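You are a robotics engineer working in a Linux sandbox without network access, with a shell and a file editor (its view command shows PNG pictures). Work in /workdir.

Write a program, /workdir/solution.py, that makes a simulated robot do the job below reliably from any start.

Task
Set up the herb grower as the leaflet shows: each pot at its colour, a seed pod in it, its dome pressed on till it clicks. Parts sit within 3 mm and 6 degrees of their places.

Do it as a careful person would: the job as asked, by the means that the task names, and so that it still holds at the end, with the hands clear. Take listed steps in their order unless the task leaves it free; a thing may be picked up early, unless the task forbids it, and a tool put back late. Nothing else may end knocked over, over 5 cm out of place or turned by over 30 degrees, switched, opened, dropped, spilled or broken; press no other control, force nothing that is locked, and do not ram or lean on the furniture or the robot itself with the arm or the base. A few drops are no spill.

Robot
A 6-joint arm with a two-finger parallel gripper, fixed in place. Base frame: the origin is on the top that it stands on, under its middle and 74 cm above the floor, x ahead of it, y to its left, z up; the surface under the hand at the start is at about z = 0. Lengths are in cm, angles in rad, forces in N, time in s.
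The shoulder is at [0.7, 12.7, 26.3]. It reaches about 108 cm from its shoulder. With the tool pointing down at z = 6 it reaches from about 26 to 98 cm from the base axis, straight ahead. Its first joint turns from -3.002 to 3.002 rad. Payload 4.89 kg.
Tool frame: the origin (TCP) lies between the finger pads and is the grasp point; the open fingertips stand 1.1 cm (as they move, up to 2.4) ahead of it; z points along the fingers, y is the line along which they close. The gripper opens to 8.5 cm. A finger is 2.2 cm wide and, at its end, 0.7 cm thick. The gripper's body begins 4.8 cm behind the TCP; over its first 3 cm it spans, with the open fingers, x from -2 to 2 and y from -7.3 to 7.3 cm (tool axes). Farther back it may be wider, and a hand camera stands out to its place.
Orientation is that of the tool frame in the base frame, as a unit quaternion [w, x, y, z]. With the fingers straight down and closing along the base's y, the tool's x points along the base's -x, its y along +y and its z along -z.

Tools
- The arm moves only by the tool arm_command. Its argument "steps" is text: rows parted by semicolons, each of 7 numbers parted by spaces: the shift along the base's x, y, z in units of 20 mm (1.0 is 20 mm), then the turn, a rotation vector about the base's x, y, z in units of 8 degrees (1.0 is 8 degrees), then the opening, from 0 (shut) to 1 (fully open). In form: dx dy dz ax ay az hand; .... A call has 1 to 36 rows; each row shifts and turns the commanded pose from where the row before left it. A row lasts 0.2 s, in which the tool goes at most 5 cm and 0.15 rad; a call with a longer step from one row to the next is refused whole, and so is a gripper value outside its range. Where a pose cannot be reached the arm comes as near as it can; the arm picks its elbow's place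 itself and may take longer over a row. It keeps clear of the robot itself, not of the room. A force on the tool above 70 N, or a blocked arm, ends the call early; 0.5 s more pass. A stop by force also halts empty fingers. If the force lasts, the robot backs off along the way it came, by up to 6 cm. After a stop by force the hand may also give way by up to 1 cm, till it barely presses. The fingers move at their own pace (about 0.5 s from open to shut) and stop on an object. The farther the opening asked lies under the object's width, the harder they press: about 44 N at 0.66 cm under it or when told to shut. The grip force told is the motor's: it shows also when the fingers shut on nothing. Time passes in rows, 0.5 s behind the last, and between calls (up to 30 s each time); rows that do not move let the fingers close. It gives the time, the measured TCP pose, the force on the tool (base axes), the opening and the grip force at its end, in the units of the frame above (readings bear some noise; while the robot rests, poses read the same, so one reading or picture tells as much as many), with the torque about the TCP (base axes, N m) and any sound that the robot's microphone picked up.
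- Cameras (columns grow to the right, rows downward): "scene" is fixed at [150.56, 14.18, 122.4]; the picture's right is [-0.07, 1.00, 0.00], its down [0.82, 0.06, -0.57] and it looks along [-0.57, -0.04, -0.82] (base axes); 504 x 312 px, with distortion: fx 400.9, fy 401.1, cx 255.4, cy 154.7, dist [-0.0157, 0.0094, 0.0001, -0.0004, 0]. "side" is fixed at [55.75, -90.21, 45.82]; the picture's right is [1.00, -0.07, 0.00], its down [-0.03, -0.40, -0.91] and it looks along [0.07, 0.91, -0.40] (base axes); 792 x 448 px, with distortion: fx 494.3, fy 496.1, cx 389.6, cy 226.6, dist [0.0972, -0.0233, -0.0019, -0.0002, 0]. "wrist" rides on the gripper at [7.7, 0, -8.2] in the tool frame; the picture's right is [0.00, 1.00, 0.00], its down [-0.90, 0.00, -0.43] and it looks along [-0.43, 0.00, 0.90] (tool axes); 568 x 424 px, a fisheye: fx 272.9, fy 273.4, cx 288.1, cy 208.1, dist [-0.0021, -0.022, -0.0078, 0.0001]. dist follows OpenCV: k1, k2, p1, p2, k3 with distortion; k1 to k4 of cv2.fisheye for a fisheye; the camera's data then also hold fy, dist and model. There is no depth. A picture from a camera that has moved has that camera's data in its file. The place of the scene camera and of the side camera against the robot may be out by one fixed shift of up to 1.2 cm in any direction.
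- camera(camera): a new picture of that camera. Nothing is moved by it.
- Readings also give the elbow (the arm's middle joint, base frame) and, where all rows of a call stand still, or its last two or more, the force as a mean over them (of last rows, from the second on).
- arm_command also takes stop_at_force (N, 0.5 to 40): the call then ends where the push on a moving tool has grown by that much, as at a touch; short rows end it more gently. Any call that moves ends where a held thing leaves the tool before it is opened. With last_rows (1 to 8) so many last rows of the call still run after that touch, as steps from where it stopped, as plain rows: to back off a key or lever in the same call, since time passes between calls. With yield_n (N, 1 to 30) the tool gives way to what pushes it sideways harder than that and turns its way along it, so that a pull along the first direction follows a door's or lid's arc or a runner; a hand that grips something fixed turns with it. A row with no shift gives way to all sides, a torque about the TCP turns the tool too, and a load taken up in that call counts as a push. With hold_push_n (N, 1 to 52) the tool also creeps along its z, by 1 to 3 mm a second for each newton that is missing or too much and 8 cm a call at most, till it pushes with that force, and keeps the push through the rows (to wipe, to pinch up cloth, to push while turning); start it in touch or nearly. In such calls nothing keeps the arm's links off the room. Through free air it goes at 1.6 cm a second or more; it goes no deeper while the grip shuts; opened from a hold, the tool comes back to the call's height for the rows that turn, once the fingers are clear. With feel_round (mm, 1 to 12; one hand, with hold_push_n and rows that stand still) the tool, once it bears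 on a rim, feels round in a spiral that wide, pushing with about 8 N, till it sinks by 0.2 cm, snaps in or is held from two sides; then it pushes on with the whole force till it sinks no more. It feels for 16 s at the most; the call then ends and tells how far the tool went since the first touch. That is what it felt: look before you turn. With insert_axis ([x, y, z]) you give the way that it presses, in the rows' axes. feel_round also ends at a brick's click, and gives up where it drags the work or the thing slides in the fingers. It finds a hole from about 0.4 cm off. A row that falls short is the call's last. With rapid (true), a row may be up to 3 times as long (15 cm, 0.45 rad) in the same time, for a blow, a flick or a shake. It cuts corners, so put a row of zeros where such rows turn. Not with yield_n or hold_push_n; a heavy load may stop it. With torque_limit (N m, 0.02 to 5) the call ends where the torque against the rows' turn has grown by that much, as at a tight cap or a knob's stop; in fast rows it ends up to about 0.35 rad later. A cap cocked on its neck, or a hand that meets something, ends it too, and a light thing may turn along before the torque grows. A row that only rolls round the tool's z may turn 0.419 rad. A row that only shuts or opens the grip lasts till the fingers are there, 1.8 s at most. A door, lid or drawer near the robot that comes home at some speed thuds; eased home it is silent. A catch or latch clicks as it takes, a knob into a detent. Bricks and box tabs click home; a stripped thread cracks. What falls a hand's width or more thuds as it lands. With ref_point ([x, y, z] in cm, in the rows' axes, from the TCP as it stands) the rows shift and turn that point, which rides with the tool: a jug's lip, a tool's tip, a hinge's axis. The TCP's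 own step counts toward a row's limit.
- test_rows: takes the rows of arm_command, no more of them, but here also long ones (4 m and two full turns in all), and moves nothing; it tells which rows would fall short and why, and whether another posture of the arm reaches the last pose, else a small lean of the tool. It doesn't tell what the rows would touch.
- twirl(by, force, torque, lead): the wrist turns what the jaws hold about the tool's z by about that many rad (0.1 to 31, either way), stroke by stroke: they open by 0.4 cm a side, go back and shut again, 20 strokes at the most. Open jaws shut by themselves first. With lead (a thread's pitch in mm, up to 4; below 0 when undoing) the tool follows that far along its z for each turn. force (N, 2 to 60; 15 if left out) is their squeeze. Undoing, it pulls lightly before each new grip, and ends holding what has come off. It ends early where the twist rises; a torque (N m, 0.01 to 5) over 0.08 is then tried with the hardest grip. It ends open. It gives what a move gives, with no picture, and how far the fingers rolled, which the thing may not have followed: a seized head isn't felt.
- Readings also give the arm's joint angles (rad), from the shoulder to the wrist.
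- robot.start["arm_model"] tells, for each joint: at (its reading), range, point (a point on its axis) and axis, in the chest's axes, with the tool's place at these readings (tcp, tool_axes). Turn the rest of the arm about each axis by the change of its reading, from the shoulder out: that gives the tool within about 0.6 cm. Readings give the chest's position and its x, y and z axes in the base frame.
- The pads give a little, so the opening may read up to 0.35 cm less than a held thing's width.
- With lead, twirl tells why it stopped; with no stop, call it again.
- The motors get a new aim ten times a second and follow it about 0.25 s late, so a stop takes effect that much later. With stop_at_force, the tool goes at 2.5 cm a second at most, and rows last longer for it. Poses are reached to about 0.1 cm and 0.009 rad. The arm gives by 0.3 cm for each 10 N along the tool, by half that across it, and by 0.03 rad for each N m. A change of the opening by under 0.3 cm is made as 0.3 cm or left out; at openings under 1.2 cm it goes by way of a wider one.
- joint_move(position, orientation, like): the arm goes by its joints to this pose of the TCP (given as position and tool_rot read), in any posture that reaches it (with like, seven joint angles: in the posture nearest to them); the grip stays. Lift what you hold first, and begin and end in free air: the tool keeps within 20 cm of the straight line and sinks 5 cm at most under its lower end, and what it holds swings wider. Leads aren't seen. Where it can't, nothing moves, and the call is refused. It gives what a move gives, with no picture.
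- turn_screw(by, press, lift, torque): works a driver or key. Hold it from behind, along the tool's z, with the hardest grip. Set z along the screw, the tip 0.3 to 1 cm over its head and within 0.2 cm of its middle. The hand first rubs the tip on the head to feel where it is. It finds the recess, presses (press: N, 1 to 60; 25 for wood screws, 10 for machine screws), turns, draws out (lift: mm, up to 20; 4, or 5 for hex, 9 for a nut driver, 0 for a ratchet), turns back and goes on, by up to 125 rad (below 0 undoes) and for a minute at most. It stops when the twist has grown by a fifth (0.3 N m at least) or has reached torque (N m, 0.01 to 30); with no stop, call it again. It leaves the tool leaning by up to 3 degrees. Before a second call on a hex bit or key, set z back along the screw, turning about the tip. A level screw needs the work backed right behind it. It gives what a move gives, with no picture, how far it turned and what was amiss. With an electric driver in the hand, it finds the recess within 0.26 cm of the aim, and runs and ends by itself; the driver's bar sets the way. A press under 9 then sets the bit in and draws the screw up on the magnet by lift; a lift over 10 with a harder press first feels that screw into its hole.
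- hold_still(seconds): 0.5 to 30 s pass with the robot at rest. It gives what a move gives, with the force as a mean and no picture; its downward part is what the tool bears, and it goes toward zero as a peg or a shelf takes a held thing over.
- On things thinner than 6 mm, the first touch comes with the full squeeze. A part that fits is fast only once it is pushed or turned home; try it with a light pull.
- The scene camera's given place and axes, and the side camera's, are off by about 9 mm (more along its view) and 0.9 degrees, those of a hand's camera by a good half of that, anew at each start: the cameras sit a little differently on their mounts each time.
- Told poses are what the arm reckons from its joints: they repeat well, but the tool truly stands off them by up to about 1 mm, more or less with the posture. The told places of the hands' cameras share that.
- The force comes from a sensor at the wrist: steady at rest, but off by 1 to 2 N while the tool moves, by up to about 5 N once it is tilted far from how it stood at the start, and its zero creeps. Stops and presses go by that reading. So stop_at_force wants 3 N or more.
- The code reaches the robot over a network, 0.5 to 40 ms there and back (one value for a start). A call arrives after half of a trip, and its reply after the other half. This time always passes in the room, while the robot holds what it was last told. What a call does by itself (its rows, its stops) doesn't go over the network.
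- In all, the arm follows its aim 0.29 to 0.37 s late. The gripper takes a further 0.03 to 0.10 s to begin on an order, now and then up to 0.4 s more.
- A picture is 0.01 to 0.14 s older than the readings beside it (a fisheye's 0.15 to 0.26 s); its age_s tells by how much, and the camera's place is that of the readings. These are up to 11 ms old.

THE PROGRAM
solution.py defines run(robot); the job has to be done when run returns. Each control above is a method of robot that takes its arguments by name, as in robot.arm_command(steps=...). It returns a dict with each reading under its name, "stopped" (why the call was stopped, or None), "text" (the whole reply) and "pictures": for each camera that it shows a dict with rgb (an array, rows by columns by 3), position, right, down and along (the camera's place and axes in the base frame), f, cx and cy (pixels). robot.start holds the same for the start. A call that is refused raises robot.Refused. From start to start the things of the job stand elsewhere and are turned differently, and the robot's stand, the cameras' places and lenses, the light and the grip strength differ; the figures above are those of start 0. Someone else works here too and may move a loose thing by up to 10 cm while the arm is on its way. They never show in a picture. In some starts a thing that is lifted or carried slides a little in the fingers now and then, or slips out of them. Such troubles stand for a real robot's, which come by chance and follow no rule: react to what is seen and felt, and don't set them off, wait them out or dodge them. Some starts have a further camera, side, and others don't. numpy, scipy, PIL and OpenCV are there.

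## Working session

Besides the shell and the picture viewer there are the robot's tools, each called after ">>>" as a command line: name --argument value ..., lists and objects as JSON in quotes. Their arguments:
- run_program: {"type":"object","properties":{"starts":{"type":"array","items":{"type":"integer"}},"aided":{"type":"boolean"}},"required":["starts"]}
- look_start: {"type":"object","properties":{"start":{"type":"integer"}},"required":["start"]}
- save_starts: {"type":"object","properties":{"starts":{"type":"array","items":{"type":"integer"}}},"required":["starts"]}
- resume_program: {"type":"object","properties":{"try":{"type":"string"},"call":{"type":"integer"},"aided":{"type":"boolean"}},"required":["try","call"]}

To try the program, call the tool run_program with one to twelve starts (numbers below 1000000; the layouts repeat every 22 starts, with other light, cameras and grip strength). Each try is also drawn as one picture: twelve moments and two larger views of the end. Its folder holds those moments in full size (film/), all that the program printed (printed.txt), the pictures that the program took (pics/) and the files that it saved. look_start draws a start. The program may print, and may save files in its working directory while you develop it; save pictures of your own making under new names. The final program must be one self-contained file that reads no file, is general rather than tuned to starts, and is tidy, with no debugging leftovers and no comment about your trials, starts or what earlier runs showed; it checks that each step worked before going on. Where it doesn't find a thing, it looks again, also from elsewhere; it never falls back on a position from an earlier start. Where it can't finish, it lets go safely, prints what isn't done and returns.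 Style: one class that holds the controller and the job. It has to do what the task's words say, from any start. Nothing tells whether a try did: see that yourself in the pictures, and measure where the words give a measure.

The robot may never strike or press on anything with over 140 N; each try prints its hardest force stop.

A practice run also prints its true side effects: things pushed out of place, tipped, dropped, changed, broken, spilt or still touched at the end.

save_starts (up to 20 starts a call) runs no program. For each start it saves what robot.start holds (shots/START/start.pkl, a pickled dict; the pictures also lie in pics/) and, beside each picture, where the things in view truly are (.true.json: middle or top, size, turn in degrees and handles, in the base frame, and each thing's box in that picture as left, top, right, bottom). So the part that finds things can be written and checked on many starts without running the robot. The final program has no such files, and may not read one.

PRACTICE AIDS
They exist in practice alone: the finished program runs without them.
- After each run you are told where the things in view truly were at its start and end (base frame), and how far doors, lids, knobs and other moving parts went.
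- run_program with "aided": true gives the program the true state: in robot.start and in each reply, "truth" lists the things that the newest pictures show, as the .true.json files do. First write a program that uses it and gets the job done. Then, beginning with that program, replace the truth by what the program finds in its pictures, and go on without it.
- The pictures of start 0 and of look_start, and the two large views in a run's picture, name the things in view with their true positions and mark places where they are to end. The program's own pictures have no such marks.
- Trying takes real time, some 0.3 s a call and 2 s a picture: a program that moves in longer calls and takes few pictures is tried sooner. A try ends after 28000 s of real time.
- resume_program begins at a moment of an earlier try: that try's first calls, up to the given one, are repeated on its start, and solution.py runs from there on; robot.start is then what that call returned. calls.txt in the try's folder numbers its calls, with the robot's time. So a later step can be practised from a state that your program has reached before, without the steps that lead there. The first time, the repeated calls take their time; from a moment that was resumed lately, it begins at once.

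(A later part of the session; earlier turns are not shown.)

View /workdir/v/a.png

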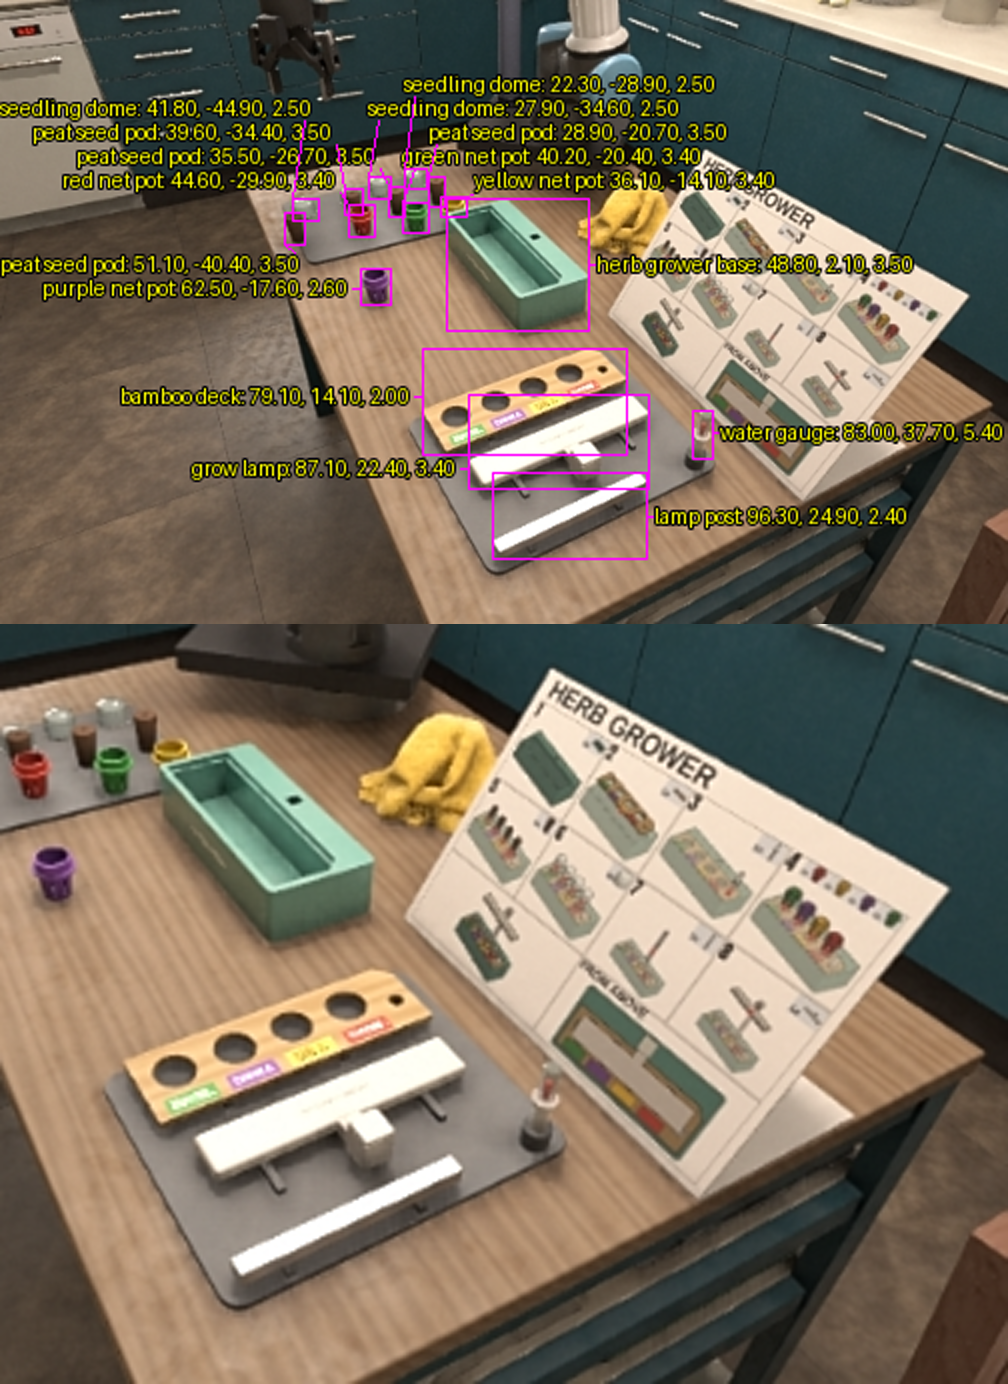

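```bash
cd /workdir && cat > geo.py <<'EOF'
import numpy as np, cv2, json, pickle
from scipy.spatial.transform import Rotation as Rot
def load(path):
    d=json.load(open(path.replace('.png','.json')))
    d['rgb']=cv2.imread(path)[:,:,::-1]
    return d
def camR(c): return np.array([c['right'],c['down'],c['along']],float).T
def proj(c,P):
    P=np.atleast_2d(np.asarray(P,float)); q=(P-np.array(c['position']))@camR(c)
    k=np.array(c['dist'])
    if c['model']=='fisheye':
        r=np.hypot(q[:,0],q[:,1])+1e-12; th=np.arctan2(r,q[:,2]); t2=th*th
        d=th*(1+t2*(k[0]+t2*(k[1]+t2*(k[2]+t2*k[3]))))
        x,y=q[:,0]/r*d,q[:,1]/r*d
    else:
        a,b=q[:,0]/q[:,2],q[:,1]/q[:,2]; r2=a*a+b*b; s=1+r2*(k[0]+r2*(k[1]+r2*k[4]))
        x=a*s+2*k[2]*a*b+k[3]*(r2+2*a*a); y=b*s+k[2]*(r2+2*b*b)+2*k[3]*a*b
    return np.c_[c['f']*x+c['cx'],c['fy']*y+c['cy']]
def ray(c,uv):
    uv=np.atleast_2d(np.asarray(uv,float)); K=np.array([[c['f'],0,c['cx']],[0,c['fy'],c['cy']],[0,0,1]])
    if c['model']=='fisheye': n=cv2.fisheye.undistortPoints(uv[:,None],K,np.array(c['dist']))[:,0]
    else: n=cv2.undistortPoints(uv[:,None],K,np.array(c['dist']))[:,0]
    d=np.c_[n,np.ones(len(n))]@camR(c).T
    return d/np.linalg.norm(d,axis=1)[:,None]
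def onz(c,uv,z):
    d=ray(c,uv); p=np.array(c['position']); return p+d*((z-p[2])/d[:,2])[:,None]
def tri(obs):
    A=np.zeros((3,3)); b=np.zeros(3)
    for c,uv in obs:
        d=ray(c,uv)[0]; M=np.eye(3)-np.outer(d,d); A+=M; b+=M@np.array(c['position'])
    return np.linalg.solve(A,b)
EOF
python3 - <<'EOF'
from geo import *
c=load('shots/2/pics/000_scene.png')
print(onz(c,[(305,158),(402,249)],0))
s=cv2.imread('shots/2/pics/000_side.png'); cv2.imwrite('v/a.png',s)
EOF
```

```text
[[54.05638005 19.96356422  0.        ]
 [83.23787583 50.33831854  0.        ]]
```

View /workdir/v/a.png

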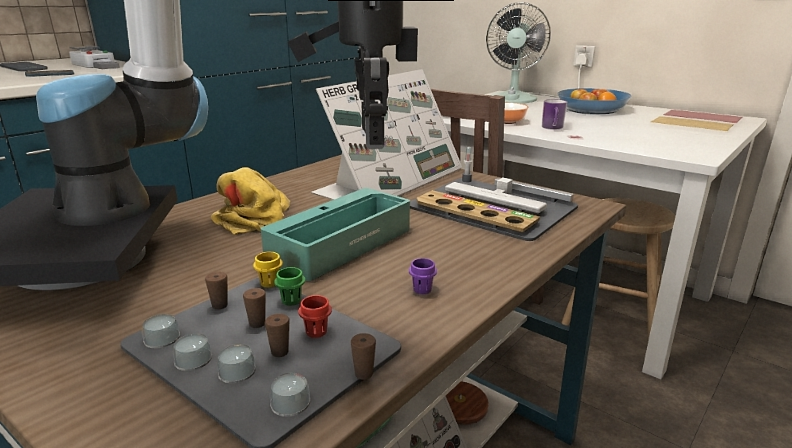

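```bash
cd /workdir && cat > exbase.py <<'EOF'
import numpy as np, cv2, pickle
from scipy.spatial.transform import Rotation as Rot
def unit(v): v=np.asarray(v,float); return v/np.linalg.norm(v)
def qR(q): return Rot.from_quat([q[1],q[2],q[3],q[0]]).as_matrix()
def down(yaw):
    return Rot.from_euler('z',yaw,degrees=True).as_matrix()@np.diag([-1.,1,-1])
def frame(z,xhint):
    z=unit(z); x=unit(np.asarray(xhint,float)-z*(np.dot(xhint,z))); return np.c_[x,np.cross(z,x),z]
CR=np.array([[0,1,0],[-0.904,0,-0.428],[-0.428,0,0.904]]).T
CP=np.array([7.7,0,-8.2])
class Ex:
    def __init__(s,robot):
        s.r=robot; s.last=robot.start; s.g=1.0
        s.p=np.array(robot.start['position']); s.R=qR(robot.start['tool_rot'])
    def rows(s,p,R,g,v=4.0,w=0.13):
        d=p-s.p; rv=Rot.from_matrix(R@s.R.T).as_rotvec()
        n=int(max(1,np.ceil(np.linalg.norm(d)/v),np.ceil(np.linalg.norm(rv)/w)))
        row=' '.join('%.5f'%x for x in [*(d/n/2),*(np.degrees(rv)/n/8),g])
        return [row]*n
    def go(s,p=None,R=None,g=None,v=4.0,w=0.13,**kw):
        p=s.p if p is None else np.array(p,float); R=s.R if R is None else R; g=s.g if g is None else g
        rows=s.rows(p,R,g,v,w)
        for i in range(0,len(rows),36):
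            o=s.r.arm_command(steps=';'.join(rows[i:i+36]),**kw)
            if o['stopped']: break
        s.last=o; s.g=g
        s.p=np.array(o['position']); s.R=qR(o['tool_rot'])
        print('go',np.round(p,2),'->',o['position'],'rot err %.3f'%np.linalg.norm(Rot.from_matrix(R@s.R.T).as_rotvec()),'F',o['ft_force'],'gap',o['finger_gap'],o['gripper_force'],o['stopped'],list(o.get('pictures',{})))
        return o
    def look(s,target,along,dist,downhint):
        along=unit(along); d=unit(np.array(downhint)-along*np.dot(downhint,along)); Rc=np.c_[np.cross(d,along),d,along]
        R=Rot.from_matrix(Rc@CR.T).as_matrix(); p=np.array(target)-along*dist-R@CP
        s.go(p,R); return s.pic()
    def pic(s,c='wrist'): return s.r.camera(camera=c)
EOF
cat > ex1.py <<'EOF'
def run(robot):
    e=Ex(robot)
    print(e.go(e.p+[0,0,5])['text'])
    print(e.pic()['text'])
    e.go([55,0,40],down(0))
    n=unit([0.72*0.85,-0.69*0.85,0.53])
    u=unit([29.2,30.4,0]); up=np.cross(n,u); up*=np.sign(up[2]); print(up)
    o=np.array([54.05,20,0])
    e.go([66,15,40],down(-45))
    for a,b,d in [(21,15,32),(8,22,19),(21,22,19),(34,22,19),(31,13,21),(11,13,21)]:
        e.look(o+u*a+up*b,-n,d,up)
    e.go([66,15,40],down(-45))
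EOF
cat exbase.py ex1.py > solution.py
```

```text
(no output)
```

>>> run_program --starts '[2]' --aided true

```text
start 2: the program ran to its end; ended at 18 s after 17 calls; force stops 0; side effects: none; picture: runs/004_start2/film.png
truly, at the start (base frame, cm): herb grower base middle [48.8, 2.1, 3.5], turned 45.0 degrees; bamboo deck middle [79.1, 14.1, 2.0], turned 136.0 degrees; water gauge middle [83.0, 37.7, 5.4], turned -134.0 degrees; green net pot middle [40.2, -20.4, 3.4], turned -125.0 degrees; peat seed pod middle [35.5, -26.7, 3.5], turned 65.0 degrees; purple net pot middle [62.5, -17.6, 2.6], turned -116.0 degrees; peat seed pod middle [51.1, -40.4, 3.5], turned -44.0 degrees; yellow net pot middle [36.1, -14.1, 3.4], turned -172.0 degrees; peat seed pod middle [28.9, -20.7, 3.5], turned 61.0 degrees; red net pot middle [44.6, -29.9, 3.4], turned 130.0 degrees; peat seed pod middle [39.6, -34.4, 3.5], turned -135.0 degrees; lamp post middle [96.3, 24.9, 2.4], turned 46.0 degrees; grow lamp middle [87.1, 22.4, 3.4], turned -44.0 degrees; seedling dome middle [27.9, -34.6, 2.5], turned -135.0 degrees; seedling dome middle [41.8, -44.9, 2.5], turned 98.0 degrees; seedling dome middle [22.3, -28.9, 2.5], turned -135.0 degrees
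truly, at the end (base frame, cm): herb grower base middle [48.8, 2.1, 3.5], turned 45.0 degrees; bamboo deck middle [79.1, 14.1, 2.0], turned 136.0 degrees; water gauge middle [83.0, 37.7, 5.4], turned -134.0 degrees; green net pot middle [40.2, -20.4, 3.4], turned -125.0 degrees; peat seed pod middle [35.5, -26.7, 3.5], turned 65.0 degrees; purple net pot middle [62.5, -17.6, 2.6], turned -116.0 degrees; peat seed pod middle [51.1, -40.4, 3.5], turned -44.0 degrees; yellow net pot middle [36.1, -14.1, 3.4], turned -172.0 degrees; peat seed pod middle [28.9, -20.7, 3.5], turned 61.0 degrees; red net pot middle [44.6, -29.9, 3.4], turned 130.0 degrees; peat seed pod middle [39.6, -34.4, 3.5], turned -135.0 degrees; lamp post middle [96.3, 24.9, 2.4], turned 46.0 degrees; grow lamp middle [87.1, 22.4, 3.4], turned -44.0 degrees; seedling dome middle [27.9, -34.6, 2.5], turned -135.0 degrees; seedling dome middle [41.8, -44.9, 2.5], turned 98.0 degrees; seedling dome middle [22.3, -28.9, 2.5], turned -135.0 degrees
go [ 53.25 -31.84  36.76] -> [53.21, -31.8, 36.75] rot err 0.000 F [0.1, 0.4, -0.3] gap 8.53 0.0 None []
time: 1.0
position: [53.21, -31.8, 36.75]
tool_rot: [0.0, 0.0, 1.0, 0.0]
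ft_force: [0.1, 0.4, -0.3]
wrist_torque: [-0.06, 0.04, 0.0]
finger_gap: 8.53
gripper_force: 0.0
joint angles: [-0.831, 0.161, 0.0, 1.597, 1.759, 1.571, -0.831]
elbow: [11.1, -4.5, 68.3]
joints allow a turn about the tool's z of: [3.84, -2.094]
chest position: [0.0, -0.0, 26.3]
chest axes: [[1.0, 0.0, 0.0], [0.0, 1.0, 0.0], [0.0, 0.0, 1.0]]
taken
go [55.  0. 40.] -> [54.98, -0.01, 40.0] rot err 0.002 F [0.3, 0.0, -0.2] gap 8.53 0.0 None []
[-0.38234446  0.36725192  0.847902  ]
go [66. 15. 40.] -> [66.01, 14.98, 40.0] rot err 0.004 F [0.5, -0.2, 0.2] gap 8.53 0.1 None []
go [74.58 29.43 26.93] -> [72.15, 25.31, 30.56] rot err 0.870 F [0.5, 1.1, 0.0] gap 8.53 0.1 None []
go [54.94 30.25 25.98] -> [71.98, 25.34, 30.56] rot err 0.873 F [0.2, 1.0, -0.6] gap 8.53 0.0 None []
go [63.94 39.63 25.98] -> [71.97, 25.34, 30.55] rot err 0.873 F [0.6, 1.1, -0.7] gap 8.53 0.1 None []
go [72.95 49.   25.98] -> [71.91, 25.52, 30.42] rot err 0.865 F [0.5, 1.0, -0.5] gap 8.53 0.0 None []
go [75.54 42.36 19.41] -> [71.98, 25.63, 30.34] rot err 0.865 F [-0.1, 1.7, -0.5] gap 8.53 0.0 None []
go [61.68 27.94 19.41] -> [71.9, 25.6, 30.22] rot err 0.864 F [0.2, 1.6, -0.6] gap 8.53 0.0 None []
go [66. 15. 40.] -> [66.0, 14.99, 39.99] rot err 0.002 F [0.7, 0.6, -0.4] gap 8.53 0.1 None []
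```

```bash
cd /workdir && ls -R runs/004_start2 && cat runs/004_start2/calls.txt | cut -c1-200 | head -30
```

```text
runs/004_start2:
calls.txt
film
film.png
pics
printed.txt
solution.py

runs/004_start2/film:
00_0s.png
01_0s.png
02_6s.png
03_6s.png
04_6s.png
05_11s.png
06_11s.png
07_18s.png
08_18s.png
09_18s.png
10_18s.png
11_18s.png

runs/004_start2/pics:
000_scene.json
000_scene.png
000_side.json
000_side.png
000_wrist.json
000_wrist.png
002_wrist.json
002_wrist.png
007_wrist.json
007_wrist.png
010_wrist.json
010_wrist.png
012_wrist.json
012_wrist.png
014_wrist.json
014_wrist.png
016_wrist.json
016_wrist.png
018_wrist.json
018_wrist.png
1 1.0 s arm_command
2 1.0 s camera
3 3.6 s arm_command
4 5.6 s arm_command
5 10.0 s arm_command
6 10.0 s camera
7 10.8 s arm_command
8 10.9 s camera
9 11.7 s arm_command
10 11.7 s camera
11 12.5 s arm_command
12 12.5 s camera
13 13.3 s arm_command
14 13.3 s camera
15 14.2 s arm_command
16 14.2 s camera
17 18.4 s arm_command
```

View /workdir/runs/004_start2/film.png

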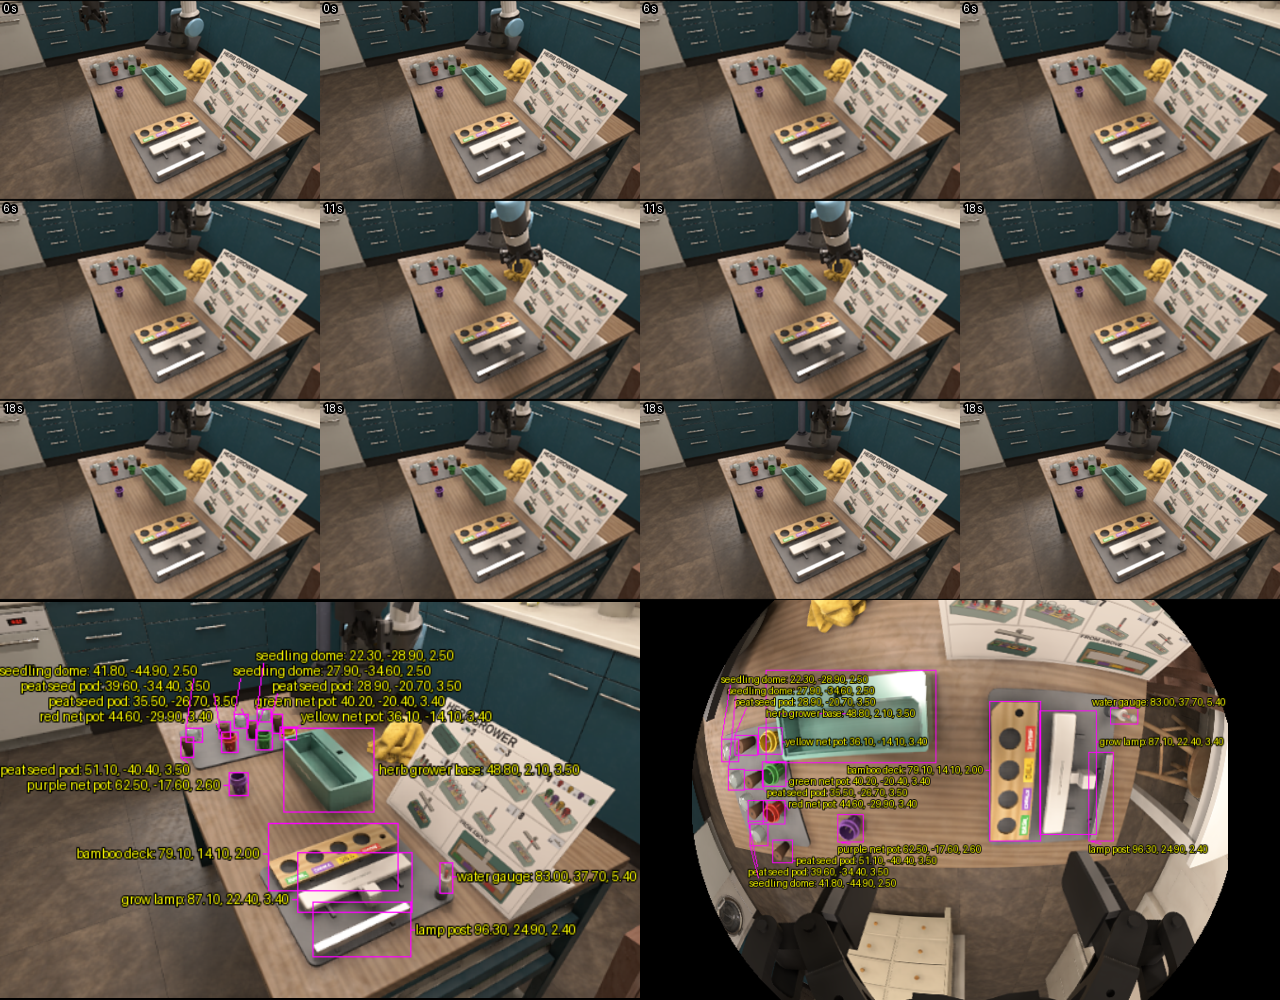

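```bash
cd /workdir && cat > ex1.py <<'EOF'
def run(robot):
    e=Ex(robot)
    e.go(e.p+[0,0,5])
    e.go([55,0,40],down(0))
    n=unit([0.72*0.85,-0.69*0.85,0.53])
    u=unit([29.2,30.4,0]); up=np.cross(n,u); up*=np.sign(up[2]); print(up)
    o=np.array([54.05,20,0])
    e.go([66,15,40],down(135))
    for a,b,d in [(21,15,32),(8,23,19),(21,23,19),(34,23,19),(31,13,21),(11,13,21)]:
        e.look(o+u*a+up*b,-n+[0,0,-0.25],d,up)
    e.go([66,15,40],down(135))
    e.go([66,15,30],down(45))
    for t,al,d,h in [((79.1,14.1,2),(0,0,-1),24,(1,1,0)),((87.1,22.4,3),(0.3,0.3,-1),22,(1,1,0)),((90,25,3),(0,0,-1),21,(1,1,0)),
                     ((83,37.7,5),(0.2,0.6,-1),23,(0.3,1,0)),((48.8,2.1,7),(0,0,-1),24,(1,-1,0)),((45,6,7),(0,0,-1),17,(1,-1,0)),
                     ((62.5,-17.6,4),(0,0,-1),17,(1,0,0)),((62.5,-17.6,3),(0.8,0,-1),17,(1,0,0)),((38,-32,3),(0,0,-1),28,(1,-1,0)),((41.8,-44.9,3),(0,0,-1),17,(1,-1,0)),((41.8,-44.9,3),(0.6,-0.6,-1),18,(1,-1,0))]:
        e.go([e.p[0],e.p[1],25])
        al=unit(al); dd=unit(np.array(h)-al*np.dot(h,al)); Rc=np.c_[np.cross(dd,al),dd,al]; R=Rot.from_matrix(Rc@CR.T).as_matrix(); p=np.array(t)-al*d-R@CP
        e.go([p[0],p[1],25],R)
        e.look(t,al,d,h)
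    e.go([e.p[0],e.p[1],25])
EOF
cat exbase.py ex1.py > solution.py
```

```text
(no output)
```

>>> run_program --starts '[2]' --aided true

```text
start 2: the program ran to its end; ended at 70 s after 62 calls; force stops 0; side effects: none; picture: runs/005_start2/film.png
truly, at the start (base frame, cm): herb grower base middle [48.8, 2.1, 3.5], turned 45.0 degrees; bamboo deck middle [79.1, 14.1, 2.0], turned 136.0 degrees; water gauge middle [83.0, 37.7, 5.4], turned -134.0 degrees; green net pot middle [40.2, -20.4, 3.4], turned -125.0 degrees; peat seed pod middle [35.5, -26.7, 3.5], turned 65.0 degrees; purple net pot middle [62.5, -17.6, 2.6], turned -116.0 degrees; peat seed pod middle [51.1, -40.4, 3.5], turned -44.0 degrees; yellow net pot middle [36.1, -14.1, 3.4], turned -172.0 degrees; peat seed pod middle [28.9, -20.7, 3.5], turned 61.0 degrees; red net pot middle [44.6, -29.9, 3.4], turned 130.0 degrees; peat seed pod middle [39.6, -34.4, 3.5], turned -135.0 degrees; lamp post middle [96.3, 24.9, 2.4], turned 46.0 degrees; grow lamp middle [87.1, 22.4, 3.4], turned -44.0 degrees; seedling dome middle [27.9, -34.6, 2.5], turned -135.0 degrees; seedling dome middle [41.8, -44.9, 2.5], turned 98.0 degrees; seedling dome middle [22.3, -28.9, 2.5], turned -135.0 degrees
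truly, at the end (base frame, cm): herb grower base middle [48.8, 2.1, 3.5], turned 45.0 degrees; bamboo deck middle [79.1, 14.1, 2.0], turned 136.0 degrees; water gauge middle [83.0, 37.7, 5.4], turned -134.0 degrees; green net pot middle [40.2, -20.4, 3.4], turned -125.0 degrees; peat seed pod middle [35.5, -26.7, 3.5], turned 65.0 degrees; purple net pot middle [62.5, -17.6, 2.6], turned -116.0 degrees; peat seed pod middle [51.1, -40.4, 3.5], turned -44.0 degrees; yellow net pot middle [36.1, -14.1, 3.4], turned -172.0 degrees; peat seed pod middle [28.9, -20.7, 3.5], turned 61.0 degrees; red net pot middle [44.6, -29.9, 3.4], turned 130.0 degrees; peat seed pod middle [39.6, -34.4, 3.5], turned -135.0 degrees; lamp post middle [96.3, 24.9, 2.4], turned 46.0 degrees; grow lamp middle [87.1, 22.4, 3.4], turned -44.0 degrees; seedling dome middle [27.9, -34.6, 2.5], turned -135.0 degrees; seedling dome middle [41.8, -44.9, 2.5], turned 98.0 degrees; seedling dome middle [22.3, -28.9, 2.5], turned -135.0 degrees
o [81.73 34.27 25.  ] -> [81.82, 34.38, 25.09] rot err 0.007 F [0.2, -0.3, -0.1] gap 8.53 0.1 None []
go [81.73 34.27 17.23] -> [81.7, 34.22, 17.14] rot err 0.005 F [0.8, 0.4, 0.6] gap 8.53 0.0 None []
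go [81.7  34.22 25.  ] -> [81.7, 34.18, 25.02] rot err 0.000 F [-0.2, 0.6, -0.3] gap 8.53 0.1 None []
go [51.24 -0.34 25.  ] -> [51.24, -0.35, 25.08] rot err 0.008 F [0.1, 1.2, -0.1] gap 8.53 0.1 None []
go [51.24 -0.34 20.29] -> [51.3, -0.27, 20.23] rot err 0.007 F [-0.1, 1.1, -0.2] gap 8.53 0.1 None []
go [51.3  -0.27 25.  ] -> [51.32, -0.24, 25.01] rot err 0.002 F [-0.2, 1.5, -1.1] gap 8.53 0.0 None []
go [47.44  3.56 25.  ] -> [47.44, 3.51, 24.98] rot err 0.004 F [-0.4, 1.4, -0.6] gap 8.53 0.1 None []
go [47.44  3.56 13.29] -> [47.43, 3.6, 13.31] rot err 0.012 F [-0.2, 1.6, 0.0] gap 8.53 0.0 None []
go [47.43  3.6  25.  ] -> [47.4, 3.61, 25.02] rot err 0.006 F [-0.2, 1.5, -0.2] gap 8.53 0.0 None []
go [ 65.95 -17.6   25.  ] -> [66.01, -17.66, 25.02] rot err 0.004 F [-0.1, 2.0, -1.1] gap 8.53 0.1 None []
go [ 65.95 -17.6   10.29] -> [65.91, -17.55, 10.23] rot err 0.004 F [0.8, 1.5, 0.0] gap 8.53 0.1 None []
go [ 65.91 -17.55  25.  ] -> [65.93, -17.53, 25.15] rot err 0.004 F [0.0, 1.5, -1.1] gap 8.53 0.1 None []
go [ 61.26 -17.6   25.  ] -> [61.23, -17.63, 24.97] rot err 0.006 F [0.1, 0.2, -0.4] gap 8.53 0.1 None []
go [ 61.26 -17.6   10.07] -> [61.28, -17.53, 10.0] rot err 0.007 F [0.0, 0.3, 0.1] gap 8.53 0.0 None []
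go [ 61.28 -17.53  25.  ] -> [61.26, -17.57, 25.11] rot err 0.004 F [-0.1, -0.1, -0.7] gap 8.53 0.1 None []
go [ 40.44 -34.44  25.  ] -> [40.44, -34.49, 25.0] rot err 0.005 F [0.3, 1.7, -0.5] gap 8.53 0.0 None []
go [ 40.44 -34.44  20.29] -> [40.44, -34.4, 20.22] rot err 0.003 F [0.1, 1.1, 0.3] gap 8.53 0.1 None []
go [ 40.44 -34.4   25.  ] -> [40.42, -34.39, 25.08] rot err 0.004 F [-0.3, 0.7, -1.5] gap 8.53 0.1 None []
go [ 44.24 -47.34  25.  ] -> [44.28, -47.33, 24.9] rot err 0.007 F [-0.1, 1.5, -1.1] gap 8.53 0.0 None []
go [ 44.24 -47.34   9.29] -> [44.29, -47.35, 9.34] rot err 0.003 F [-0.3, 1.3, -0.6] gap 8.53 0.1 None []
go [ 44.29 -47.35  25.  ] -> [44.3, -47.37, 25.06] rot err 0.003 F [0.0, 1.8, -0.7] gap 8.53 0.2 None []
go [ 40.32 -43.42  25.  ] -> [40.3, -43.4, 24.96] rot err 0.008 F [0.4, -0.5, -0.1] gap 8.53 0.0 None []
go [ 40.32 -43.42  10.79] -> [40.32, -43.45, 10.8] rot err 0.007 F [-0.3, -0.3, 0.4] gap 8.53 0.1 None []
go [ 40.32 -43.45  25.  ] -> [40.28, -43.42, 25.05] rot err 0.000 F [0.2, 0.1, -0.5] gap 8.53 0.1 None []
```

```bash
cd /workdir && cat > mont.py <<'EOF'
import sys,cv2,glob,numpy as np
def mont(files,out='v/a.png',cols=2,scale=1.0,crop=None,rot=False):
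    ims=[]
    for f in files:
        im=cv2.imread(f) if isinstance(f,str) else f
        if crop: im=im[crop[1]:crop[3],crop[0]:crop[2]]
        if rot: im=im[::-1,::-1]
        im=cv2.resize(im,None,fx=scale,fy=scale,interpolation=cv2.INTER_CUBIC if scale>1 else cv2.INTER_AREA)
        if isinstance(f,str): cv2.putText(im,f.split('/')[-1][:-4],(3,14),0,0.45,(0,255,255),1)
        ims.append(im)
    h=max(i.shape[0] for i in ims); w=max(i.shape[1] for i in ims)
    rows=(len(ims)+cols-1)//cols; M=np.zeros((rows*h,cols*w,3),np.uint8)
    for k,i in enumerate(ims): M[k//cols*h:k//cols*h+i.shape[0],k%cols*w:k%cols*w+i.shape[1]]=i
    cv2.imwrite('/workdir/'+out,M)
EOF
python3 -c "
from mont import *
f=sorted(glob.glob('runs/005_start2/pics/*wrist.png'))[1:]
print(f)
mont(f[:6],'v/a.png',2,1.6,(60,0,520,330),True)
mont(f[6:12],'v/b.png',2,1.4)
mont(f[12:],'v/c.png',2,1.4)
"
```

```text
['runs/005_start2/pics/006_wrist.png', 'runs/005_start2/pics/008_wrist.png', 'runs/005_start2/pics/010_wrist.png', 'runs/005_start2/pics/013_wrist.png', 'runs/005_start2/pics/015_wrist.png', 'runs/005_start2/pics/017_wrist.png', 'runs/005_start2/pics/024_wrist.png', 'runs/005_start2/pics/029_wrist.png', 'runs/005_start2/pics/033_wrist.png', 'runs/005_start2/pics/038_wrist.png', 'runs/005_start2/pics/043_wrist.png', 'runs/005_start2/pics/047_wrist.png', 'runs/005_start2/pics/052_wrist.png', 'runs/005_start2/pics/057_wrist.png', 'runs/005_start2/pics/062_wrist.png', 'runs/005_start2/pics/066_wrist.png', 'runs/005_start2/pics/071_wrist.png']
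```

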